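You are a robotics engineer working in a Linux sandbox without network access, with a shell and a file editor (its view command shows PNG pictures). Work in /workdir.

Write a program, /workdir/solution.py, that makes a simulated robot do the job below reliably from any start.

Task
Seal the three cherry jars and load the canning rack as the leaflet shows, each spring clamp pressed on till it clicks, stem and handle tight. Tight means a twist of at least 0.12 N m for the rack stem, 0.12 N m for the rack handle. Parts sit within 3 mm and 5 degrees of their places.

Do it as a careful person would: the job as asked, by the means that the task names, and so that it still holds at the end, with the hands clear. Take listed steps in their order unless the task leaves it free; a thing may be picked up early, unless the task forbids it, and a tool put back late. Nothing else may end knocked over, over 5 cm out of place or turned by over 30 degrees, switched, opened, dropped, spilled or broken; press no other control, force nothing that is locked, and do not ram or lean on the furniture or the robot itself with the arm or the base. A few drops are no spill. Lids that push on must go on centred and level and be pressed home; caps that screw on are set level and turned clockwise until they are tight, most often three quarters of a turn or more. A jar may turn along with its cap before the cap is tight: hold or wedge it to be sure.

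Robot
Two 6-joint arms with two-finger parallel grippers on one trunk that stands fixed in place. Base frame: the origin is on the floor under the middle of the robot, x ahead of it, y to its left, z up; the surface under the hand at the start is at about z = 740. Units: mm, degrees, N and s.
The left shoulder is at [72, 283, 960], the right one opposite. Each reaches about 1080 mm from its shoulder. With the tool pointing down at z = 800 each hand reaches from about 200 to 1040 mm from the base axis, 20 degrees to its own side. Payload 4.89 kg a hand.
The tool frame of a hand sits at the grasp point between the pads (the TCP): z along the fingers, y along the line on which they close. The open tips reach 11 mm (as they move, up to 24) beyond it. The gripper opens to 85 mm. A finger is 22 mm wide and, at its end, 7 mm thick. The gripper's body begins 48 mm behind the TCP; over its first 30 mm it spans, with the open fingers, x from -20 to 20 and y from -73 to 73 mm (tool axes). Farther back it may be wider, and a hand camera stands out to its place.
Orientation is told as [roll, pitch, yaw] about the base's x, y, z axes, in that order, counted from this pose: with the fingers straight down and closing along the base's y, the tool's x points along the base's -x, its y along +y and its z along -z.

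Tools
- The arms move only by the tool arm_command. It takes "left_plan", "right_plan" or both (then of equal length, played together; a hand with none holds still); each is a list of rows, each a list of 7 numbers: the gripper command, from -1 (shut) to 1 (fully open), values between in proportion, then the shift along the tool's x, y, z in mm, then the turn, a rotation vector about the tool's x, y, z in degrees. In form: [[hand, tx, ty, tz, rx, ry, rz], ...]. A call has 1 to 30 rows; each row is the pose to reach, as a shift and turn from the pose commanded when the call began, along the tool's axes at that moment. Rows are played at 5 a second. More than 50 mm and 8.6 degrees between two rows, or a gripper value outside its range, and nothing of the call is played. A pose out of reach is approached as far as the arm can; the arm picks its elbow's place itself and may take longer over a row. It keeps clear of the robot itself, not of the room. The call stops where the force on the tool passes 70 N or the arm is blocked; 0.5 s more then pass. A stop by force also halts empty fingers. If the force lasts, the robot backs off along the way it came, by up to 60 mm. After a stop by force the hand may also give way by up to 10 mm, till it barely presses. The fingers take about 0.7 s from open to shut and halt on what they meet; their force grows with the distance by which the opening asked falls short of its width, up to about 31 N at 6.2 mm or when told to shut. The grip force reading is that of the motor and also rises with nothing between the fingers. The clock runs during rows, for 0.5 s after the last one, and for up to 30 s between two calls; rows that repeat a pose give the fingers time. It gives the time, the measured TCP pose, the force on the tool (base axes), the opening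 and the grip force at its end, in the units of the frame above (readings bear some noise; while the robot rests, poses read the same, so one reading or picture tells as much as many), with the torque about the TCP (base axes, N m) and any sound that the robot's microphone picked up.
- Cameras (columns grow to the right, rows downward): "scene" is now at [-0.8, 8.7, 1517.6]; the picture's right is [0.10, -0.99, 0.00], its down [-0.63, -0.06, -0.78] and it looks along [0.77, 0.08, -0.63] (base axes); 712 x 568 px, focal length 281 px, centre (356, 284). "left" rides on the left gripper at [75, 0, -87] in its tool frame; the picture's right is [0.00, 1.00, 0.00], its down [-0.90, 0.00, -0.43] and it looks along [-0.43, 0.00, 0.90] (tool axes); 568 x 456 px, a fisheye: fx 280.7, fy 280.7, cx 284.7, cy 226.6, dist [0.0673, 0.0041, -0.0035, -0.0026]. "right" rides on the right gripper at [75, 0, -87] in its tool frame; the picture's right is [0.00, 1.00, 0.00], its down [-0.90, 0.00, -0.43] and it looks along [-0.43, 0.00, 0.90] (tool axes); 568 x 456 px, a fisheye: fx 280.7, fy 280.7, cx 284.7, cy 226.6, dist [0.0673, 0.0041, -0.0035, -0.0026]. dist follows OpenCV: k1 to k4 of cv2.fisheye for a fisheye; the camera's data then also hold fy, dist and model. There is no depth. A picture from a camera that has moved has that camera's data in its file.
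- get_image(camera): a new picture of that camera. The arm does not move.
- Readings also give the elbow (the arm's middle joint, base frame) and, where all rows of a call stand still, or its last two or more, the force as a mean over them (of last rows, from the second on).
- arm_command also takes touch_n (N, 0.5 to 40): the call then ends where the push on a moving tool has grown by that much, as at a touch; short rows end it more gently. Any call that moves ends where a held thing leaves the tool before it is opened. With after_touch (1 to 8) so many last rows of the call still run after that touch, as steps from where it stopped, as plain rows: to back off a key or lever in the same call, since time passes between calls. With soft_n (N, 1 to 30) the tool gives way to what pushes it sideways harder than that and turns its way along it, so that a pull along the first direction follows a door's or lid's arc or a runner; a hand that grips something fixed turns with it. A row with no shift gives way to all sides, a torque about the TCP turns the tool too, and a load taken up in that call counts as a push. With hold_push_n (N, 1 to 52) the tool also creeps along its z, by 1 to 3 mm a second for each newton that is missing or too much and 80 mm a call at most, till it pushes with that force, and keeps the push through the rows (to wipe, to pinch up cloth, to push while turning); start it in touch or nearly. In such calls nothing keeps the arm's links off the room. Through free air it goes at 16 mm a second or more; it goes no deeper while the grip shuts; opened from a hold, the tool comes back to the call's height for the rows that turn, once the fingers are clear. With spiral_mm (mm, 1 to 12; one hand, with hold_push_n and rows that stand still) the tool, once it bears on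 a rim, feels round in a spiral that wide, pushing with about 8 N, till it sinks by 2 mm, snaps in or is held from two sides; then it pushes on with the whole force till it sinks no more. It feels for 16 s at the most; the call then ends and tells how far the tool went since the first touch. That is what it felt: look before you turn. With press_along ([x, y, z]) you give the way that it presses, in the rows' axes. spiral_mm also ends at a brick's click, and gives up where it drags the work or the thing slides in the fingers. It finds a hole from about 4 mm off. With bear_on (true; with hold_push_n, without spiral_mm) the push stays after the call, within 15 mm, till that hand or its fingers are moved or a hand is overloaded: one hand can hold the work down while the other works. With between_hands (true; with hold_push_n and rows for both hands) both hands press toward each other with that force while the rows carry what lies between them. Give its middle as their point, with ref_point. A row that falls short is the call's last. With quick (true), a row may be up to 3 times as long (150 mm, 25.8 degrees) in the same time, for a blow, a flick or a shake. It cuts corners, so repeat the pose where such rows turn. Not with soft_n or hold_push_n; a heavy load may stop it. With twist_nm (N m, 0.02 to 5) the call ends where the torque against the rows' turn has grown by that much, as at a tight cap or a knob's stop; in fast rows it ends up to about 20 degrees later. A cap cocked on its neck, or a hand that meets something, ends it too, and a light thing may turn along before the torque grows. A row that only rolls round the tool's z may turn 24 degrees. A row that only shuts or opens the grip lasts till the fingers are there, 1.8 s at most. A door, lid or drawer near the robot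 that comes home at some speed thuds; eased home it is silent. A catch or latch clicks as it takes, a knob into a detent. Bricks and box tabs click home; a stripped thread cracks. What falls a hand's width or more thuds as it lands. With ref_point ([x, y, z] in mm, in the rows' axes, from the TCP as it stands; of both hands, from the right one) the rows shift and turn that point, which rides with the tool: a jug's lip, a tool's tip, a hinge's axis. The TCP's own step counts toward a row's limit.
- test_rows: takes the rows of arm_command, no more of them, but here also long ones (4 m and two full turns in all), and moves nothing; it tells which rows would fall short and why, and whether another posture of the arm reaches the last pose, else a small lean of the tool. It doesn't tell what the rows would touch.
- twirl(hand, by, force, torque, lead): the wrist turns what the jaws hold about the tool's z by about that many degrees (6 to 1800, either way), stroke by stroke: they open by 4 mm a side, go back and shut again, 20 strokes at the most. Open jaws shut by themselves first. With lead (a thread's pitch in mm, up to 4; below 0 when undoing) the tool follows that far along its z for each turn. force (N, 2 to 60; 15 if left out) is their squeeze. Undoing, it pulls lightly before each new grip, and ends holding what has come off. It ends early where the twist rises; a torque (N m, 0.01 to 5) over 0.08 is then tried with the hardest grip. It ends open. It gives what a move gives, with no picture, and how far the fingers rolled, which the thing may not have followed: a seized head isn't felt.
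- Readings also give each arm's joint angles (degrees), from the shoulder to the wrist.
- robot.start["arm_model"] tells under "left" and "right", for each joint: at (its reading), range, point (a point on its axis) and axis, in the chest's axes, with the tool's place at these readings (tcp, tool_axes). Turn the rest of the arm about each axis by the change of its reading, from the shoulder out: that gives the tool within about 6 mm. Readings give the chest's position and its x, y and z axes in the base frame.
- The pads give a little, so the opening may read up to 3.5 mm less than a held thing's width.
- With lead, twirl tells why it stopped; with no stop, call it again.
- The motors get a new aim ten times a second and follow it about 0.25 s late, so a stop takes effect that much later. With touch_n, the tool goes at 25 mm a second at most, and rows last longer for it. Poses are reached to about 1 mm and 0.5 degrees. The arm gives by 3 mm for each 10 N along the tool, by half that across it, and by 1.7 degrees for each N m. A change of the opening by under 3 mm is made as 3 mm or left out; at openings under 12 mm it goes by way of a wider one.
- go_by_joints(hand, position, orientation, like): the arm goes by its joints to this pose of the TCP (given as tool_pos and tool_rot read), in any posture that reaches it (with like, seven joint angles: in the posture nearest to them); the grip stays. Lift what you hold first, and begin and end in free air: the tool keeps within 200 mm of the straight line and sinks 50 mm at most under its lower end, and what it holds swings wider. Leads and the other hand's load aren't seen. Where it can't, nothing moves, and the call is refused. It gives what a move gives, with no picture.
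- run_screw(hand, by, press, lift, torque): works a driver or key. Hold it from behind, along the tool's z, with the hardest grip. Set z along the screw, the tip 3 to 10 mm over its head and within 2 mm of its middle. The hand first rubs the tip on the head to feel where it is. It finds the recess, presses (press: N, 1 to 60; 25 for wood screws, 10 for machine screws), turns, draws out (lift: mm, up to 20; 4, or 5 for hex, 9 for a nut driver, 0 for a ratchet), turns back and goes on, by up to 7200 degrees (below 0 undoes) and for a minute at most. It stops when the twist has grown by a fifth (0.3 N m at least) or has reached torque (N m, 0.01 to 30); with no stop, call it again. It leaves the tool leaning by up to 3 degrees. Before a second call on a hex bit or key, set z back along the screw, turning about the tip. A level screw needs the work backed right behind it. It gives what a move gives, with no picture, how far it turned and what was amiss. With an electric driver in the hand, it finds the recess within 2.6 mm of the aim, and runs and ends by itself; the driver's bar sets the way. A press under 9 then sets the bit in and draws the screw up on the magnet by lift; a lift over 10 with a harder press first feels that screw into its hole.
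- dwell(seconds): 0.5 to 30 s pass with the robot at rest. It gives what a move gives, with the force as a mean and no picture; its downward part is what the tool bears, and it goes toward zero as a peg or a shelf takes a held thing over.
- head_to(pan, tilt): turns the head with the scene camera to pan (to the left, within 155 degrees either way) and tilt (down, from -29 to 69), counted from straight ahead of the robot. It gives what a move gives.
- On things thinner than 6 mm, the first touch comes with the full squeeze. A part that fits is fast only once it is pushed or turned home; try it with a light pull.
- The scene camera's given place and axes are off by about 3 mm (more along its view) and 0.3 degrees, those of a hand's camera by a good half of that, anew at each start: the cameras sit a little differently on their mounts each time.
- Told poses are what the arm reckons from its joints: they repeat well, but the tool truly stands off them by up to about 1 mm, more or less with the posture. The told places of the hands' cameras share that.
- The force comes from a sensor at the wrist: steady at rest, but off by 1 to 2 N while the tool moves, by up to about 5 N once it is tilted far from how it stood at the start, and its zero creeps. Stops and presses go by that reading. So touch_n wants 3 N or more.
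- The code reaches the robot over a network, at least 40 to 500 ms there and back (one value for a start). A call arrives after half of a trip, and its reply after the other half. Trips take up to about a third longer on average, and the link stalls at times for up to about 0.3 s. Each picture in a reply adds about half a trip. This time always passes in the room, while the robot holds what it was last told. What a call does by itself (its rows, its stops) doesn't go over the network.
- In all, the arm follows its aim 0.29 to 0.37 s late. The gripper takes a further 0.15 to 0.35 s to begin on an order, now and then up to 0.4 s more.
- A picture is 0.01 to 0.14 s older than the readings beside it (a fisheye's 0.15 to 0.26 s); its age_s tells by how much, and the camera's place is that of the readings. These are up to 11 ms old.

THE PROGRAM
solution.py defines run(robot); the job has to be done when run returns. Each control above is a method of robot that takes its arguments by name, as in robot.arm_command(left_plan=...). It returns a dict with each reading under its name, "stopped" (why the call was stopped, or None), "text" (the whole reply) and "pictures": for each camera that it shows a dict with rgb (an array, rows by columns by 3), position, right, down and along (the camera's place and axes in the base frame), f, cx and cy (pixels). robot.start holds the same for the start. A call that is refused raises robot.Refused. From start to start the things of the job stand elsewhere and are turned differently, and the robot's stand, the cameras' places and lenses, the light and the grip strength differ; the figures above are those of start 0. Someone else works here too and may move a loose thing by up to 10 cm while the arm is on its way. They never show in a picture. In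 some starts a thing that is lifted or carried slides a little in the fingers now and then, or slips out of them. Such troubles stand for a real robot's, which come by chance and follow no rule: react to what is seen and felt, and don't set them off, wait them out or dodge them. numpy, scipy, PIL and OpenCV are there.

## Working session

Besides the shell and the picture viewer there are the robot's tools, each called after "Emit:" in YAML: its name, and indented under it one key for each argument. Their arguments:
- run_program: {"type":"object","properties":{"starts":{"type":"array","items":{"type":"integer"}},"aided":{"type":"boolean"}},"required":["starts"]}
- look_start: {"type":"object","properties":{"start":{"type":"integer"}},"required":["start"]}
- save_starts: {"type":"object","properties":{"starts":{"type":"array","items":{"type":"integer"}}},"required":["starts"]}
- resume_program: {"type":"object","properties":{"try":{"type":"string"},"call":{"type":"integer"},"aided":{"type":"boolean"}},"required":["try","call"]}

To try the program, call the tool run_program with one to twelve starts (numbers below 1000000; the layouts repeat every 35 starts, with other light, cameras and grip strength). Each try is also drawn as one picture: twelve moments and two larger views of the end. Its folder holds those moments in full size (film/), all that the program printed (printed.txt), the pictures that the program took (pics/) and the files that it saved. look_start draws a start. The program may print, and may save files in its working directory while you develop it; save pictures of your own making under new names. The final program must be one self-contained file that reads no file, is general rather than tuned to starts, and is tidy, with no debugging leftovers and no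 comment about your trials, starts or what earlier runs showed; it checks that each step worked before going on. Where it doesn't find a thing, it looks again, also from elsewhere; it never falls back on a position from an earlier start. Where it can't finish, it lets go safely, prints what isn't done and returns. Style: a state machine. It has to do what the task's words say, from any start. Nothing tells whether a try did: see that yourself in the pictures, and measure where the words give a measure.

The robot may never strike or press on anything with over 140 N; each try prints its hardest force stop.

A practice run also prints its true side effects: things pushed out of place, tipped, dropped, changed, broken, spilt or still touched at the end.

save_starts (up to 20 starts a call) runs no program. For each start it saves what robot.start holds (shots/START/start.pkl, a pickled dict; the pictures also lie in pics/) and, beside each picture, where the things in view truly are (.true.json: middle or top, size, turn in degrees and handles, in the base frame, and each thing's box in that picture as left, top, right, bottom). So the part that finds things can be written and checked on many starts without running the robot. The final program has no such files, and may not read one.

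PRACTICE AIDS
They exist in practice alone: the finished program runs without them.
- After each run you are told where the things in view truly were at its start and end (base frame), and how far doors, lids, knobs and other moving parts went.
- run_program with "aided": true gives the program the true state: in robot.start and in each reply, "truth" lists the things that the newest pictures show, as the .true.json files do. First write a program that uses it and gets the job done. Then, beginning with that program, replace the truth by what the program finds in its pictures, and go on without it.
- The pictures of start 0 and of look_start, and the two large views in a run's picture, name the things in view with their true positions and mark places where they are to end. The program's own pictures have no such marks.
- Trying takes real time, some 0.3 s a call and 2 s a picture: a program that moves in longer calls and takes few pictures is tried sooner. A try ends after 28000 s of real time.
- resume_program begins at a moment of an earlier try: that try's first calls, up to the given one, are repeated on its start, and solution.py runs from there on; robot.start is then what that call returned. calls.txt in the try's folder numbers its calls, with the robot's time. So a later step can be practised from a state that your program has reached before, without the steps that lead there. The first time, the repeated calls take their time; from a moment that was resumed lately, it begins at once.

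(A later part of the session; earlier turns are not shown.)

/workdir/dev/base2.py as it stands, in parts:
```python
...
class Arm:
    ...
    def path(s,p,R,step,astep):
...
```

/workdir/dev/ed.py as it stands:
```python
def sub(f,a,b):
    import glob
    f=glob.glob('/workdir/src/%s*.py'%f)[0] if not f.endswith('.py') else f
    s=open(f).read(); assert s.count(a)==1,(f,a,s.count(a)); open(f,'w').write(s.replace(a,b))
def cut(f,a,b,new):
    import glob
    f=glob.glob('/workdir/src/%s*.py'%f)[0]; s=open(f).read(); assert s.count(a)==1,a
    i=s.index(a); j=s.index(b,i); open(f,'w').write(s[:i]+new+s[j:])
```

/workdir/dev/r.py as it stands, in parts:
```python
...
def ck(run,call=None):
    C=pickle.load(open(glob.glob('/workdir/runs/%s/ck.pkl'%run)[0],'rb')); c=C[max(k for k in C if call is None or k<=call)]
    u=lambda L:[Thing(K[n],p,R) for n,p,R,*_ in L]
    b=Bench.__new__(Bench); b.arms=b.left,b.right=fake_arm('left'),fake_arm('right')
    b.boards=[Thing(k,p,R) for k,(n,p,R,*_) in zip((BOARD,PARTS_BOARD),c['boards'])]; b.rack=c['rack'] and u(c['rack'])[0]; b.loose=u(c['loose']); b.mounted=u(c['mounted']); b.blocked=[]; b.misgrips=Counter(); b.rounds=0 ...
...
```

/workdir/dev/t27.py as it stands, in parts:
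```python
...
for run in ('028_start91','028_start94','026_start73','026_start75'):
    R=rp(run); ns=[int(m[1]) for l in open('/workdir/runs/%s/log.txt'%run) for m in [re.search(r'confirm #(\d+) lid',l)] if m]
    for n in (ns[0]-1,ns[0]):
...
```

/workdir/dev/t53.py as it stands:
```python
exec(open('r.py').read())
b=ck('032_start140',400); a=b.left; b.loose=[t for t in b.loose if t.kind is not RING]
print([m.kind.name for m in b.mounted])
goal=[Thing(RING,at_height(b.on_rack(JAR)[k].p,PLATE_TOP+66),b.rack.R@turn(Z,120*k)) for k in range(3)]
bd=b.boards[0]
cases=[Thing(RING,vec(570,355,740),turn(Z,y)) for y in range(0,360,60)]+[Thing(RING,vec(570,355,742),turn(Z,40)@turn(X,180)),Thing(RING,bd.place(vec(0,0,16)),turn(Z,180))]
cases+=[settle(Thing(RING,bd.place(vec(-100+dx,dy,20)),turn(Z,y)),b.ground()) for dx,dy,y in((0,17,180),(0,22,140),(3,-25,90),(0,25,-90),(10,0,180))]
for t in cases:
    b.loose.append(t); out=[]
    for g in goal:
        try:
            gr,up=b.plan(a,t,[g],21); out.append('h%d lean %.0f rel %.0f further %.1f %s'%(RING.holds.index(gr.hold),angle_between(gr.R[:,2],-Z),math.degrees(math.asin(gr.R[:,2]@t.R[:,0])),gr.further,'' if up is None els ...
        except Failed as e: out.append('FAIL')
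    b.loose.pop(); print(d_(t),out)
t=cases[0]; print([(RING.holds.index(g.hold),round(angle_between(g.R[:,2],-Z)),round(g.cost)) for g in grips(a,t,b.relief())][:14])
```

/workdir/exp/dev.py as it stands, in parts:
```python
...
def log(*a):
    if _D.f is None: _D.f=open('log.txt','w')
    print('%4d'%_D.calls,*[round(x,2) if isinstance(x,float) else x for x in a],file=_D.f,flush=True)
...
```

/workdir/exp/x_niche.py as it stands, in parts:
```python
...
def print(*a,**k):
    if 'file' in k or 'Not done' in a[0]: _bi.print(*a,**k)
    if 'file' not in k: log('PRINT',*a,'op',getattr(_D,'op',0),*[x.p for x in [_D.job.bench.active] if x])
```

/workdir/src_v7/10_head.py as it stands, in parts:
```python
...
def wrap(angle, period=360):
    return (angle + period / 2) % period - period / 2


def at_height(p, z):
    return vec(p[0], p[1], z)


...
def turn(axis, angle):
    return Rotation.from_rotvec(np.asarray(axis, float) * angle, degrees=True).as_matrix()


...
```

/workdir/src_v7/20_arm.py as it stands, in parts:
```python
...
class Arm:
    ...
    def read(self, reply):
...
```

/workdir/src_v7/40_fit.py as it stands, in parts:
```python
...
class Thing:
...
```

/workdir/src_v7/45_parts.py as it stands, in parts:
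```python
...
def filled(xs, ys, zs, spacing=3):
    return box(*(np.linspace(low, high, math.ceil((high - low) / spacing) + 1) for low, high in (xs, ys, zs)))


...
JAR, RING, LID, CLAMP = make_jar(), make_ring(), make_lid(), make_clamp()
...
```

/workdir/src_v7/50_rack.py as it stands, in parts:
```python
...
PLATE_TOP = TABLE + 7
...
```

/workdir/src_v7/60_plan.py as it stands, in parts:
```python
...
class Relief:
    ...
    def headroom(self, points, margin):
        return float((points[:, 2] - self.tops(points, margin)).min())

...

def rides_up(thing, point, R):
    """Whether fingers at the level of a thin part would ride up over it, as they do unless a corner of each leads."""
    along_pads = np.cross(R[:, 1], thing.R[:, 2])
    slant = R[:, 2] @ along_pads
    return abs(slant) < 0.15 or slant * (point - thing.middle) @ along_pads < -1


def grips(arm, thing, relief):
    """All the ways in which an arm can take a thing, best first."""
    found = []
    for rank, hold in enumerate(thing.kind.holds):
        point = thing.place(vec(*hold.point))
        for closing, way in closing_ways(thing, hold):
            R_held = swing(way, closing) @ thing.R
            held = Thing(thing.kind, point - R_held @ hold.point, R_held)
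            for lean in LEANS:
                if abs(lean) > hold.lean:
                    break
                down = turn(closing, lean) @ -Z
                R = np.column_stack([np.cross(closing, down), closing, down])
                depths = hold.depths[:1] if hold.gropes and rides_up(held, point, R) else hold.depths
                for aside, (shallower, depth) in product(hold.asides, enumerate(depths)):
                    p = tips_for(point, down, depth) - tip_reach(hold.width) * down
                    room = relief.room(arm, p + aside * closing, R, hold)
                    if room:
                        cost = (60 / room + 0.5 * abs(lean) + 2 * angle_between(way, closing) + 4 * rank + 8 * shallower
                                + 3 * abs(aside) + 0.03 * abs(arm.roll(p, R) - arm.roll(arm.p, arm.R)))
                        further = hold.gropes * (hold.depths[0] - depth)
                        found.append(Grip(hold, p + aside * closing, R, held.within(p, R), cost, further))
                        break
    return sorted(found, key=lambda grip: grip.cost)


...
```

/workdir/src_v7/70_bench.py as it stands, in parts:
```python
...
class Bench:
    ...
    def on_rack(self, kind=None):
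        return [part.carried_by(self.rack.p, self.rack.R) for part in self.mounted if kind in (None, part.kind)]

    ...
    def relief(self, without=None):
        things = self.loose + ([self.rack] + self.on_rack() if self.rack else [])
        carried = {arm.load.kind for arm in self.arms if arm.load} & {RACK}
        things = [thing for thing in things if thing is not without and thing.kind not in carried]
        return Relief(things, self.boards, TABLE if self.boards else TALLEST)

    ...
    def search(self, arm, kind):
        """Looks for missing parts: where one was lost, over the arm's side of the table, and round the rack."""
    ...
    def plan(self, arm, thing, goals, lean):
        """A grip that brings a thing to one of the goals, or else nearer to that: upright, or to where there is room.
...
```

```bash
cd /workdir/dev && cat > e60.py <<'EOF'
from ed import *
cut('60','def rides_up','def grips','''def catches(thing, point, R, relief):
    """Whether groping fingers get hold of a thin part, rather than missing it or riding up over it.

    Their corners that are nearer to the part must not lag, and must lead where it lies right on something.
    """
    along_pads = np.cross(R[:, 1], thing.R[:, 2])
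    slant, outward = R[:, 2] @ along_pads, (point - thing.middle) @ along_pads
    lead = slant * np.sign(outward) if abs(outward) > 10 else abs(slant)
    return lead > (0.15 if relief.headroom(point[None], 12) < 5 else -0.06)


''')
sub('60','''                depths = hold.depths[:1] if hold.gropes and rides_up(held, point, R) else hold.depths
                for aside, (shallower, depth) in product(hold.asides, enumerate(depths)):
''','''                if hold.gropes and not catches(held, point, R, relief):
                    continue
                for aside, (shallower, depth) in product(hold.asides, enumerate(hold.depths)):
''')
EOF
cat ed.py; python3 e60.py; sed -n 100,140p ../src/60_plan.py
cat > t54.py <<'EOF'
exec(open('r.py').read())
import re
for run in sorted(glob.glob('/workdir/runs/03[28]_*')):
    run=os.path.basename(run)
    L=open('/workdir/runs/%s/log.txt'%run).read().split('\n')
    calls=[int(l.split()[0]) for l in L if '== RINGS' in l]
    b=ck(run,calls[0]); a=b.left
    goal=[Thing(RING,at_height(b.on_rack(JAR)[k].p,PLATE_TOP+66),b.rack.R@turn(Z,120*k)) for k in range(3)]
    seen=[]
    for i,l in enumerate(L):
        if 'GRASP ring' in l:
            m=re.search(r'ring \[([^\]]*)\] t(\d+) y(-?\d+)',L[i-1])
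            if m and len(seen)<3: seen.append(Thing(RING,np.array(m.group(1).split(),float),turn(Z,float(m.group(3)))))
    b.loose=[t for t in b.loose if t.kind is not RING]+seen
    out=[]
    for t,g in zip(seen,goal):
        try:
            gr,up=b.plan(a,t,[g],21); out.append('h%d rel %3.0f fur %.1f c%.0f dx%.1f %s'%(RING.holds.index(gr.hold),math.degrees(math.asin(gr.R[:,2]@t.R[:,0])),gr.further,gr.cost,wrap((t.p-b.boards[0].p)[0],100),'' if up is None else 'ASIDE'))
        except Failed as e: out.append('FAIL')
        b.loose.remove(t)
    print(run,out)
EOF
python3 t54.py; python3 t53.py
```

```text
def sub(f,a,b):
    import glob
    f=glob.glob('/workdir/src/%s*.py'%f)[0] if not f.endswith('.py') else f
    s=open(f).read(); assert s.count(a)==1,(f,a,s.count(a)); open(f,'w').write(s.replace(a,b))
def cut(f,a,b,new):
    import glob
    f=glob.glob('/workdir/src/%s*.py'%f)[0]; s=open(f).read(); assert s.count(a)==1,a
    i=s.index(a); j=s.index(b,i); open(f,'w').write(s[:i]+new+s[j:])
    forward = max(0, 0.6 * depth * cosine - past) / sine if sine > 0.4 else 0
    return point + past * down + forward * unit(at_height(down, 0))


def catches(thing, point, R, relief):
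    """Whether groping fingers get hold of a thin part, rather than missing it or riding up over it.

    Their corners that are nearer to the part must not lag, and must lead where it lies right on something.
    """
    along_pads = np.cross(R[:, 1], thing.R[:, 2])
    slant, outward = R[:, 2] @ along_pads, (point - thing.middle) @ along_pads
    lead = slant * np.sign(outward) if abs(outward) > 10 else abs(slant)
    return lead > (0.15 if relief.headroom(point[None], 12) < 5 else -0.06)


def grips(arm, thing, relief):
    """All the ways in which an arm can take a thing, best first."""
    found = []
    for rank, hold in enumerate(thing.kind.holds):
        point = thing.place(vec(*hold.point))
        for closing, way in closing_ways(thing, hold):
            R_held = swing(way, closing) @ thing.R
            held = Thing(thing.kind, point - R_held @ hold.point, R_held)
            for lean in LEANS:
                if abs(lean) > hold.lean:
                    break
                down = turn(closing, lean) @ -Z
                R = np.column_stack([np.cross(closing, down), closing, down])
                if hold.gropes and not catches(held, point, R, relief):
                    continue
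                for aside, (shallower, depth) in product(hold.asides, enumerate(hold.depths)):
                    p = tips_for(point, down, depth) - tip_reach(hold.width) * down
                    room = relief.room(arm, p + aside * closing, R, hold)
                    if room:
                        cost = (60 / room + 0.5 * abs(lean) + 2 * angle_between(way, closing) + 4 * rank + 8 * shallower
                                + 3 * abs(aside) + 0.03 * abs(arm.roll(p, R) - arm.roll(arm.p, arm.R)))
                        further = hold.gropes * (hold.depths[0] - depth)
                        found.append(Grip(hold, p + aside * closing, R, held.within(p, R), cost, further))
                        break
    return sorted(found, key=lambda grip: grip.cost)

032_start137 ['h0 rel   0 fur 0.0 c14 dx-0.2 ', 'h0 rel   0 fur 0.0 c13 dx-0.3 ', 'h0 rel   0 fur 0.0 c13 dx-0.4 ']
032_start138 ['h0 rel   0 fur 7.0 c25 dx4.3 ', 'h0 rel   0 fur 4.8 c17 dx4.5 ', 'h0 rel   0 fur 4.8 c17 dx4.4 ']
032_start139 ['h0 rel   0 fur 0.0 c21 dx2.2 ', 'h0 rel   0 fur 0.0 c21 dx1.9 ', 'h0 rel   0 fur 0.0 c21 dx1.9 ']
032_start140 ['h0 rel   0 fur 0.0 c13 dx-0.6 ', 'h0 rel   0 fur 0.0 c13 dx-0.7 ', 'h0 rel   0 fur 0.0 c13 dx-0.5 ']
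032_start141 ['h0 rel   0 fur 0.0 c21 dx1.9 ', 'h0 rel   0 fur 0.0 c21 dx1.9 ', 'h0 rel   0 fur 0.0 c21 dx1.7 ']
032_start142 ['h0 rel   0 fur 0.0 c13 dx0.2 ', 'h0 rel   0 fur 0.0 c13 dx0.3 ', 'h0 rel   0 fur 0.0 c13 dx0.7 ']
032_start143 ['h0 rel   0 fur 0.0 c31 dx3.0 ', 'h0 rel   0 fur 0.0 c31 dx2.9 ', 'h0 rel   0 fur 0.0 c31 dx3.1 ']
032_start144 ['h0 rel   6 fur 0.0 c24 dx2.7 ', 'h0 rel   0 fur 0.0 c21 dx2.6 ', 'h0 rel   0 fur 0.0 c21 dx2.3 ']
032_start145 ['h0 rel   0 fur 0.0 c13 dx0.9 ', 'h0 rel   0 fur 0.0 c13 dx1.2 ', 'h0 rel   0 fur 0.0 c13 dx1.2 ']
032_start146 ['h0 rel   0 fur 0.0 c13 dx0.5 ', 'h0 rel   0 fur 0.0 c13 dx0.5 ', 'h0 rel   0 fur 0.0 c13 dx0.4 ']
032_start147 ['h0 rel   0 fur 0.0 c31 dx3.8 ', 'h0 rel   0 fur 0.0 c31 dx3.5 ', 'h0 rel   0 fur 0.0 c31 dx3.6 ']
032_start148 ['h0 rel  20 fur 4.8 c27 dx3.7 ', 'h0 rel   0 fur 0.0 c31 dx3.3 ', 'h0 rel   0 fur 0.0 c31 dx3.6 ']
038_start161 ['h0 rel   0 fur 0.0 c21 dx1.7 ', 'h0 rel   0 fur 0.0 c21 dx1.5 ', 'h0 rel   0 fur 0.0 c21 dx1.8 ']
038_start162 ['h0 rel   0 fur 0.0 c32 dx2.9 ', 'h0 rel   0 fur 0.0 c31 dx2.9 ', 'h0 rel   0 fur 0.0 c31 dx2.8 ']
038_start163 ['h0 rel   0 fur 0.0 c21 dx1.9 ', 'h0 rel   0 fur 0.0 c21 dx2.0 ', 'h0 rel   0 fur 0.0 c21 dx2.2 ']
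038_start164 ['h0 rel   0 fur 0.0 c13 dx0.2 ', 'h0 rel   0 fur 0.0 c13 dx0.2 ', 'h0 rel   0 fur 0.0 c13 dx0.3 ']
038_start165 ['h0 rel   0 fur 4.8 c17 dx4.6 ', 'h0 rel  20 fur 4.8 c27 dx4.2 ', 'h0 rel   0 fur 4.8 c17 dx4.6 ']
038_start166 ['h0 rel   0 fur 0.0 c14 dx-0.9 ', 'h0 rel   0 fur 0.0 c13 dx-0.9 ', 'h0 rel   0 fur 0.0 c13 dx-0.8 ']
038_start167 ['h0 rel   0 fur 0.0 c21 dx2.1 ', 'h0 rel   0 fur 0.0 c21 dx1.9 ', 'h0 rel   0 fur 0.0 c21 dx1.8 ']
038_start168 ['h0 rel  20 fur 4.8 c27 dx3.9 ', 'h0 rel  20 fur 4.8 c27 dx3.9 ', 'h0 rel   0 fur 0.0 c31 dx3.7 ']
038_start169 ['h0 rel   0 fur 0.0 c21 dx2.3 ', 'h0 rel   0 fur 0.0 c21 dx1.9 ', 'h0 rel   0 fur 0.0 c21 dx2.3 ']
038_start170 ['h0 rel   0 fur 0.0 c21 dx2.2 ', 'h0 rel   0 fur 0.0 c21 dx2.2 ', 'h0 rel   0 fur 0.0 c21 dx2.2 ']
038_start171 ['h0 rel   0 fur 0.0 c21 dx1.5 ', 'h0 rel   0 fur 0.0 c21 dx1.5 ', 'h0 rel   0 fur 0.0 c21 dx1.4 ']
038_start172 ['h0 rel   0 fur 0.0 c32 dx2.9 ', 'h0 rel   0 fur 0.0 c31 dx2.8 ', 'h0 rel   0 fur 0.0 c31 dx2.8 ']
['stem', 'jar', 'jar', 'jar', 'ring']
ring [570. 355. 740.] t0 y0 s0.00 ['h0 lean 12 rel 12 further 4.8 ASIDE', 'h0 lean 12 rel 12 further 4.8 ', 'h0 lean 12 rel 12 further 4.8 ']
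ring [570. 355. 740.] t0 y60 s0.00 ['h0 lean 12 rel 12 further 4.8 ASIDE', 'h0 lean 12 rel 12 further 4.8 ', 'h0 lean 12 rel 12 further 4.8 ']
ring [570. 355. 740.] t0 y120 s0.00 ['h0 lean 12 rel 12 further 4.8 ASIDE', 'h0 lean 12 rel 12 further 4.8 ', 'h0 lean 12 rel 12 further 4.8 ']
ring [570. 355. 740.] t0 y180 s0.00 ['h0 lean 12 rel 12 further 4.8 ASIDE', 'h0 lean 12 rel 12 further 4.8 ', 'h0 lean 12 rel 12 further 4.8 ']
ring [570. 355. 740.] t0 y-120 s0.00 ['h0 lean 12 rel 12 further 4.8 ASIDE', 'h0 lean 12 rel 12 further 4.8 ', 'h0 lean 12 rel 12 further 4.8 ']
ring [570. 355. 740.] t0 y-60 s0.00 ['h0 lean 12 rel 12 further 4.8 ASIDE', 'h0 lean 12 rel 12 further 4.8 ', 'h0 lean 12 rel 12 further 4.8 ']
ring [570. 355. 742.] t180 y40 s0.00 ['FAIL', 'FAIL', 'FAIL']
ring [875.5 306.6 755.9] t0 y180 s0.00 ['h1 lean 12 rel 10 further 4.8 ASIDE', 'h0 lean 0 rel 0 further 0.0 ', 'h0 lean 0 rel 0 further 0.0 ']
ring [775.6 323.7 755.3] t15 y-180 s0.00 ['h6 lean 20 rel -9 further 4.8 ASIDE', 'h0 lean 0 rel 1 further 0.0 ', 'h0 lean 0 rel 1 further 0.0 ']
ring [775.6 328.7 754.6] t14 y141 s0.00 ['h3 lean 6 rel 3 further 4.8 ASIDE', 'h0 lean 0 rel 9 further 4.8 ', 'h0 lean 0 rel 9 further 4.8 ']
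ring [778.5 282.1 753.9] t12 y90 s0.00 ['h1 lean 20 rel 5 further 4.8 ASIDE', 'h0 lean 12 rel -0 further 0.0 ', 'h0 lean 12 rel -0 further 0.0 ']
ring [775.6 331.7 754. ] t12 y-90 s0.00 ['h1 lean 20 rel 5 further 4.8 ASIDE', 'h0 lean 12 rel -0 further 0.0 ', 'h0 lean 12 rel -0 further 0.0 ']
ring [785.4 306.9 752.6] t9 y180 s0.00 ['h0 lean 20 rel 11 further 4.8 ', 'h0 lean 20 rel 11 further 4.8 ', 'h0 lean 20 rel 11 further 4.8 ']
[(0, 12, 23), (0, 20, 27), (1, 12, 28), (1, 12, 28), (1, 12, 29), (1, 12, 29), (2, 12, 31), (2, 12, 31), (1, 20, 32), (1, 20, 32), (1, 20, 32), (1, 20, 33), (2, 12, 33), (3, 12, 34)]
```

```bash
cd /workdir && grep -n "RAILS" src/*; sed -n 1,140p src/55_find.py
```

```text
src/45_parts.py:113:RAILS = np.vstack([filled((x - 26, x + 26), (y - 3, y + 3), (16, 16), 2) for x in (-100, 0, 100) for y in (-13, 13)])
src/60_plan.py:46:            surfaces += [leaflet + (boards[0].p + boards[1].p) / 2 + 160 * X, boards[0].place(RAILS),
# --------------------------------------------------------------------------- finding the parts

LEVEL = 4, 4, 0.05, 0.1, 0.1, 5     # the slack of a thing whose height and tilt are known


class Ground:
    """What loose parts may rest on: the table, the boards, and the rack with what is on it."""

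    def __init__(self, boards, fixtures):
        self.boards, self.fixtures, self.relief = boards, fixtures, Relief(fixtures)

    def under(self, points):
        """The height of what lies under each point; what rises well above a point stands beside it."""
        tops = self.relief.tops(points, 2)
        height = np.where(tops < points[:, 2] + 20, tops, PLATE_TOP)
        for board in self.boards:
            x, y, _ = ((points - board.p) @ board.R).T
            height[(np.abs(x) < 150) & (np.abs(y) < 130) & (height < BOARD_TOP)] = BOARD_TOP
            if board.kind is BOARD:
                height[(np.abs(x) < 130) & (np.abs(wrap(x, 100)) < 27) & (np.abs(np.abs(y) - 13) < 3)] = BOARD_TOP + 8
        return height


def settle(thing, ground):
    """Lets a thing sink and tip until it rests on the ground."""
    for _ in range(4):
        skin = thing.place(thing.kind.skin)
        arms, gaps = skin - thing.middle, skin[:, 2] - ground.under(skin)
        low = gaps < gaps.min() + 14
        rise = np.column_stack([np.ones(low.sum()), arms[low, :2], -arms[low, :2]])
        x = linprog([1, 0.6, 0.6, 0.6, 0.6], -rise, gaps[low], bounds=[(None, None)] + [(0, 0.15)] * 4).x
        slope = x[1:3] - x[3:]
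        thing = thing.moved(x[0] * Z, turn(vec(slope[1], -slope[0], 0), math.degrees(1)))
        if np.abs(slope).max() < 0.01:
            break
    return thing


def posed(kind, middle, yaw=0.0, tilt=0.0):
    """A part with its middle at a point, tipped about its own x and turned to a yaw."""
    R = turn(Z, yaw) @ turn(X, tilt)
    return Thing(kind, middle - R @ kind.middle, R)


def stood(kind, point, yaw, ground):
    """A part that stands upright on the ground under a point."""
    return Thing(kind, at_height(point, ground.under(at_height(point, TABLE)[None])[0]), turn(Z, yaw))


def best_views(pictures, point, count):
    """The nearest pictures that show a point and its surroundings."""
    def cost(picture):
        hidden = 1 - picture.shows(picture.project(point + circle(30, 0, 8))).mean()
        return np.linalg.norm(picture.position - point) * (1 + hidden)
    return sorted(pictures, key=cost)[:count]


def spot_boards(pictures):
    """The boards to the left and to the right, found by their wooden colour and their size."""
    grid = Map((450, -750), (1200, 800), 4.0)
    warmth = blur(grid.fuse(pictures, BOARD_TOP, lambda rgb, _: log_ratio(rgb, 0, 1) + 0.3 * log_ratio(rgb, 1, 2)), 0.8)
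    falls = np.dstack([shifted(warmth, -dx, -dy) - shifted(warmth, dx, dy) for dx, dy in ((1, 0), (0, 1), (-1, 0), (0, -1))])
    layers = np.clip(falls / 0.05, -1, 1)
    points, tangents = along(BOARD.skin * (1, 1, 0), 12, closed=True)

    def template(yaw):
        return points @ turn(Z, yaw).T, [round(bearing(tangent) / 90 - 1) % 4 for tangent in tangents]

    score, yaws = grid.match(layers, template, range(-20, 21))
    cells = grid.peaks(score, 300, 0.4, 2)
    boards = [posed(BOARD, at_height(grid.xy[cell], BOARD_TOP), float(yaws[cell])) for cell in cells]
    boards = [fit(board, best_views(pictures, board.p, 4), (20, 20, 0.1, 0.1, 0.1, 10), 14) for board in boards]
    if len(boards) < 2 or min(board.score for board in boards) < 1:
        return None
    left, right = sorted(boards, key=lambda board: -board.p[1])
    right = Thing(PARTS_BOARD, right.p, right.R)
    return [left, fit(right, best_views(pictures, right.place(vec(-55, 75, 0)), 4), (5, 5, 0.1, 0.1, 0.1, 3), 6)]


def redness(rgb, _):
    red = log_ratio(rgb, 0, 1)
    return ramp(red, 0.25, 0.6) * ramp(red - 1.6 * log_ratio(rgb, 1, 2), -0.25, 0.1)


def orangeness(rgb, _):
    red = log_ratio(rgb, 0, 1)
    return ramp(red - 0.3 * log_ratio(rgb, 1, 2), 0.13, 0.3) * ramp(log_ratio(rgb, 1, 2), 0.12, 0.3)


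def blueness(rgb, _):
    return ramp(log_ratio(rgb, 2, 1) + 0.5 * log_ratio(rgb, 2, 0), 0.1, 0.45)


def blackness(rgb, picture):
    return ramp(-rgb.max(2) / picture.brightness, -0.42, -0.24)


def oddness(rgb, _):
    """How much a narrow thing differs in hue from what it stands on."""
    usual = cv2.medianBlur(rgb.astype(np.uint8), 35).astype(np.float32)
    return ramp(np.hypot(*(log_ratio(rgb, k, 1) - log_ratio(usual, k, 1) for k in (0, 2))), 0.03, 0.15)


def directed(derivative):
    """A cue with one layer for each 22.5 degrees of direction across a contour."""
    def cue(rgb, _):
        return np.dstack([derivative(rgb, *heading(22.5 * k)[:2].tolist()) for k in range(8)])
    return cue


def shifted(image, dx, dy):
    return cv2.warpAffine(image, np.float32([[1, 0, -dy], [0, 1, -dx]]), image.shape[1::-1], borderMode=cv2.BORDER_REPLICATE)


def crisp_edge(rgb, dx, dy):
    def slope(u, v, span):
        return shifted(rgb, u * span, v * span) - shifted(rgb, -u * span, -v * span)
    across = np.linalg.norm(slope(dx, dy, 1) - 0.25 * slope(dx, dy, 3.5), axis=2)
    excess = (across - np.linalg.norm(slope(-dy, dx, 1), axis=2) * 0.7) / (blur(rgb.mean(2), 3) + 25)
    return ramp(excess, 0, 0.05)


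def thin_line(rgb, dx, dy):
    grey = rgb @ np.float32([0.15, 0.3, 0.55])
    grey = (grey + shifted(grey, -dy, dx) + shifted(grey, dy, -dx)) / 3
    sides = np.maximum(shifted(grey, 2 * dx, 2 * dy), shifted(grey, -2 * dx, -2 * dy))
    return ramp((grey - sides) / (blur(grey, 3) + 25), 0.005, 0.09)


def contour_template(points, tangents):
    def template(yaw):
        angles = np.degrees(np.arctan2(tangents[:, 1], tangents[:, 0])) + yaw + 90
        return points @ turn(Z, yaw).T, np.rint(angles / 22.5).astype(int) % 8
    return template


def region_template(inside, outside):
    """Colour that is to be found at some points (layer 0) and missed at others (layer 1)."""
    return lambda yaw: (np.vstack([inside, outside]) @ turn(Z, yaw).T, [0] * len(inside) + [1] * len(outside))
```

```bash
cd /workdir/dev && python3 - <<'EOF'
from ed import *
sub('45',"RAILS = np.vstack([filled((x - 26, x + 26), (y - 3, y + 3), (16, 16), 2) for x in (-100, 0, 100) for y in (-13, 13)])",
"# The rails under the rings, less their ends: those lie so close to the tabs that the fingers find them by touch.\nRAILS = np.vstack([filled((x - 21, x + 21), (y - 3, y + 3), (16, 16), 2) for x in (-100, 0, 100) for y in (-13, 13)])")
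EOF
python3 t54.py; python3 t53.py; cat ../exp/x_flat.py; cat ../flat.sh; cat ../mk.sh
```

```text
032_start137 ['h0 rel   0 fur 0.0 c9 dx-0.2 ', 'h0 rel   0 fur 0.0 c9 dx-0.3 ', 'h0 rel   0 fur 0.0 c9 dx-0.4 ']
032_start138 ['h0 rel   0 fur 0.0 c13 dx4.3 ', 'h0 rel   0 fur 0.0 c13 dx4.5 ', 'h0 rel   0 fur 0.0 c13 dx4.4 ']
032_start139 ['h0 rel   0 fur 0.0 c9 dx2.2 ', 'h0 rel   0 fur 0.0 c9 dx1.9 ', 'h0 rel   0 fur 0.0 c9 dx1.9 ']
032_start140 ['h0 rel   0 fur 0.0 c9 dx-0.6 ', 'h0 rel   0 fur 0.0 c9 dx-0.7 ', 'h0 rel   0 fur 0.0 c9 dx-0.5 ']
032_start141 ['h0 rel   0 fur 0.0 c9 dx1.9 ', 'h0 rel   0 fur 0.0 c9 dx1.9 ', 'h0 rel   0 fur 0.0 c9 dx1.7 ']
032_start142 ['h0 rel   0 fur 0.0 c8 dx0.2 ', 'h0 rel   0 fur 0.0 c8 dx0.3 ', 'h0 rel   0 fur 0.0 c9 dx0.7 ']
032_start143 ['h0 rel   0 fur 0.0 c13 dx3.0 ', 'h0 rel   0 fur 0.0 c13 dx2.9 ', 'h0 rel   0 fur 0.0 c13 dx3.1 ']
032_start144 ['h0 rel   6 fur 0.0 c12 dx2.7 ', 'h0 rel   0 fur 0.0 c9 dx2.6 ', 'h0 rel   0 fur 0.0 c9 dx2.3 ']
032_start145 ['h0 rel   0 fur 0.0 c9 dx0.9 ', 'h0 rel   0 fur 0.0 c9 dx1.2 ', 'h0 rel   0 fur 0.0 c9 dx1.2 ']
032_start146 ['h0 rel   0 fur 0.0 c9 dx0.5 ', 'h0 rel   0 fur 0.0 c9 dx0.5 ', 'h0 rel   0 fur 0.0 c9 dx0.4 ']
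032_start147 ['h0 rel   0 fur 0.0 c13 dx3.8 ', 'h0 rel   0 fur 0.0 c13 dx3.5 ', 'h0 rel   0 fur 0.0 c13 dx3.6 ']
032_start148 ['h0 rel   0 fur 0.0 c13 dx3.7 ', 'h0 rel   0 fur 0.0 c13 dx3.3 ', 'h0 rel   0 fur 0.0 c13 dx3.6 ']
038_start161 ['h0 rel   0 fur 0.0 c8 dx1.7 ', 'h0 rel   0 fur 0.0 c8 dx1.5 ', 'h0 rel   0 fur 0.0 c8 dx1.8 ']
038_start162 ['h0 rel   0 fur 0.0 c14 dx2.9 ', 'h0 rel   0 fur 0.0 c13 dx2.9 ', 'h0 rel   0 fur 0.0 c13 dx2.8 ']
038_start163 ['h0 rel   0 fur 0.0 c9 dx1.9 ', 'h0 rel   0 fur 0.0 c9 dx2.0 ', 'h0 rel   0 fur 0.0 c9 dx2.2 ']
038_start164 ['h0 rel   0 fur 0.0 c9 dx0.2 ', 'h0 rel   0 fur 0.0 c9 dx0.2 ', 'h0 rel   0 fur 0.0 c9 dx0.3 ']
038_start165 ['h0 rel   0 fur 0.0 c13 dx4.6 ', 'h0 rel   0 fur 0.0 c13 dx4.2 ', 'h0 rel   0 fur 0.0 c13 dx4.6 ']
038_start166 ['h0 rel   0 fur 0.0 c9 dx-0.9 ', 'h0 rel   0 fur 0.0 c9 dx-0.9 ', 'h0 rel   0 fur 0.0 c9 dx-0.8 ']
038_start167 ['h0 rel   0 fur 0.0 c9 dx2.1 ', 'h0 rel   0 fur 0.0 c9 dx1.9 ', 'h0 rel   0 fur 0.0 c9 dx1.8 ']
038_start168 ['h0 rel   0 fur 0.0 c13 dx3.9 ', 'h0 rel   0 fur 0.0 c13 dx3.9 ', 'h0 rel   0 fur 0.0 c13 dx3.7 ']
038_start169 ['h0 rel   0 fur 0.0 c9 dx2.3 ', 'h0 rel   0 fur 0.0 c9 dx1.9 ', 'h0 rel   0 fur 0.0 c9 dx2.3 ']
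038_start170 ['h0 rel   0 fur 0.0 c9 dx2.2 ', 'h0 rel   0 fur 0.0 c9 dx2.2 ', 'h0 rel   0 fur 0.0 c9 dx2.2 ']
038_start171 ['h0 rel   0 fur 0.0 c9 dx1.5 ', 'h0 rel   0 fur 0.0 c9 dx1.5 ', 'h0 rel   0 fur 0.0 c9 dx1.4 ']
038_start172 ['h0 rel   0 fur 0.0 c14 dx2.9 ', 'h0 rel   0 fur 0.0 c13 dx2.8 ', 'h0 rel   0 fur 0.0 c13 dx2.8 ']
['stem', 'jar', 'jar', 'jar', 'ring']
ring [570. 355. 740.] t0 y0 s0.00 ['h0 lean 12 rel 12 further 4.8 ASIDE', 'h0 lean 12 rel 12 further 4.8 ', 'h0 lean 12 rel 12 further 4.8 ']
ring [570. 355. 740.] t0 y60 s0.00 ['h0 lean 12 rel 12 further 4.8 ASIDE', 'h0 lean 12 rel 12 further 4.8 ', 'h0 lean 12 rel 12 further 4.8 ']
ring [570. 355. 740.] t0 y120 s0.00 ['h0 lean 12 rel 12 further 4.8 ASIDE', 'h0 lean 12 rel 12 further 4.8 ', 'h0 lean 12 rel 12 further 4.8 ']
ring [570. 355. 740.] t0 y180 s0.00 ['h0 lean 12 rel 12 further 4.8 ASIDE', 'h0 lean 12 rel 12 further 4.8 ', 'h0 lean 12 rel 12 further 4.8 ']
ring [570. 355. 740.] t0 y-120 s0.00 ['h0 lean 12 rel 12 further 4.8 ASIDE', 'h0 lean 12 rel 12 further 4.8 ', 'h0 lean 12 rel 12 further 4.8 ']
ring [570. 355. 740.] t0 y-60 s0.00 ['h0 lean 12 rel 12 further 4.8 ASIDE', 'h0 lean 12 rel 12 further 4.8 ', 'h0 lean 12 rel 12 further 4.8 ']
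ring [570. 355. 742.] t180 y40 s0.00 ['FAIL', 'FAIL', 'FAIL']
ring [875.5 306.6 755.9] t0 y180 s0.00 ['h1 lean 12 rel 10 further 4.8 ASIDE', 'h0 lean 0 rel 0 further 0.0 ', 'h0 lean 0 rel 0 further 0.0 ']
ring [775.6 323.7 755.3] t15 y-180 s0.00 ['h6 lean 20 rel -9 further 4.8 ASIDE', 'h0 lean 0 rel 1 further 0.0 ', 'h0 lean 0 rel 1 further 0.0 ']
ring [775.6 328.7 754.6] t14 y141 s0.00 ['h3 lean 6 rel 3 further 4.8 ASIDE', 'h0 lean 0 rel 9 further 4.8 ', 'h0 lean 0 rel 9 further 4.8 ']
ring [778.5 282.1 753.9] t12 y90 s0.00 ['h1 lean 20 rel 5 further 4.8 ASIDE', 'h0 lean 12 rel -0 further 0.0 ', 'h0 lean 12 rel -0 further 0.0 ']
ring [775.6 331.7 754. ] t12 y-90 s0.00 ['h1 lean 20 rel 5 further 4.8 ASIDE', 'h0 lean 12 rel -0 further 0.0 ', 'h0 lean 12 rel -0 further 0.0 ']
ring [785.4 306.9 752.6] t9 y180 s0.00 ['h0 lean 12 rel 3 further 4.8 ', 'h0 lean 6 rel -3 further 4.8 ', 'h0 lean 6 rel -3 further 4.8 ']
[(0, 12, 23), (0, 20, 27), (1, 12, 28), (1, 12, 28), (1, 12, 29), (1, 12, 29), (2, 12, 31), (2, 12, 31), (1, 20, 32), (1, 20, 32), (1, 20, 32), (1, 20, 33), (2, 12, 33), (3, 12, 34)]

def run(robot):
    job=_D.job=Job(_Spy(robot)); b=job.bench; arm=b.left; b.active=arm
    arm.lens=vec(-1.023,-0.554,3.027,0.405,-0.172,-0.094); arm.width=22
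    b.boards=[Thing(BOARD,vec(821.1,354.1,740),np.eye(3)),Thing(PARTS_BOARD,vec(821.9,-226.8,740),np.eye(3))]
    b.rack=posed(RACK,vec(602.6,62.5,747),3); ring=Thing(RING,vec(570,355,740),turn(Z,20)); b.loose=[ring]
    def st(tag): log('   ',tag,arm.p,'F',arm.force,'op %.1f'%arm.opening,'grip %.1f'%_D.last['left_finger_force'],arm.stopped[:50])
    def tru():
        return [(t['centre'],t['yaw'],t['tilt']) for t in _D.last.get('truth') or [] if 'rubber' in t['name'] and t['centre'][2]<790]
    def trial(name,radial=43.5,lean=0,deeper=0.0,push=None,touch=3.5,width=0,opening=22,wall=None):
        log('TRIAL',name)
        try:
            P=[arm.picture()]; ring=b.look_anew(b.loose[0],P) or b.look_anew(b.loose[0],[b.look_closely(arm,b.loose[0])]); log('   truth',tru())
            point=ring.place(vec(radial,0,0)) if wall is None else ring.place(25*heading(wall)); closing=ring.R[:,1] if wall is None else ring.R@heading(wall)
            closing=unit(at_height(closing,0))
            if closing@arm.R[:,1]<0: closing=-closing
            out=unit(at_height(point-ring.p,0)); down=unit(-Z*math.cos(math.radians(lean))-out*math.sin(math.radians(lean)))
            R=np.column_stack([np.cross(closing,down),closing,down])
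            tips=at_height(point,740)+11*abs(math.sin(math.radians(lean)))*Z
            p=tips-tip_reach(10)*down
            if arm.width!=opening: arm.jaws(opening)
            arm.move(p+14*Z,R); arm.line_up(p+12*Z,R,0.5)
            t=arm.feel_down(p-3.5*Z,R,2,touch); st('touch %s dz %.1f'%(t,arm.p[2]-p[2]))
            if deeper: arm.play([(deeper*Z,np.zeros(3))]*2); st('deeper')
            if push:
                arm.play([STILL]*4,hold_push_n=push); st('pushed'); arm.width=width; arm.play([STILL]*5,hold_push_n=push)
            else: arm.width=width; arm.play([STILL]*2)
            st('shut'); low=arm.p
            arm.glide(arm.p+24*Z,step=6,rest=2); st('lifted'); arm.picture(); log('   truth',tru())
            arm.glide(low+1.5*Z,step=6); arm.width=opening; arm.play([STILL]*2); arm.glide(p+65*Z,tool_axes(bearing(-R[:,0])),rest=2)
        except Failed as e: log('FAILED',e); arm.width=22; arm.play([STILL]*2); arm.glide(arm.p+40*Z)
    for k in range(2):
        for lean in (-4,-7,-10,-14,-20):
            for radial in (41,43.5): trial('lean %d radial %.1f'%(lean,radial),lean=lean,radial=radial)
        trial('up .5',deeper=-0.5); trial('up .9',deeper=-0.9); trial('from 13',opening=13.5)
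        trial('lean 10 radial 28',lean=10,radial=45-21.6+10) if 0 else 0
        trial('lean -10 up .5',lean=-10,deeper=-.5); trial('lean -10 radial 45',lean=-10,radial=45)
    _pk.dump(_D.pics,open('pics.pkl','wb'))
awk '/TRIAL/{if(n)print n,"|",t,"|",s,"|",l,"|",tr; n=substr($0,12);t=s=l=""} / touch (True|False)/{t=$3" dz "$5} / shut /{s=$0; sub(/.* shut /,"",s); sub(/stopped.*/,"",s)} / lifted /{l=$0; sub(/.* op /,"op ",l); sub(/grip.*/,"",l)} /truth/{tr=$0; sub(/.*truth/,"",tr)} /FAILED/{t=t" FAILED"} END{print n,"|",t,"|",s,"|",l,"|",tr}' runs/$1/log.txt
#!/bin/bash
# mk.sh [final | RUN CALL]
cd /workdir; if [ "$1" = final ]; then cat src/*.py > solution.py; else cat src/*.py exp/dev.py > solution.py; [ -n "$2" ] && sed -i "s/^RESUME=None/RESUME=('$1',$2)/" solution.py; fi; python3 -m py_compile solution.py
```

```bash
cd /workdir && ./mk.sh final && (python3 -m pyflakes solution.py 2>/dev/null; awk 'length>125' solution.py; grep -n "open(\|pickle\|truth" solution.py; wc -l solution.py) ; cp -r src src_v8; cp solution.py solution_v8.py
```

```text
2169 solution.py
```

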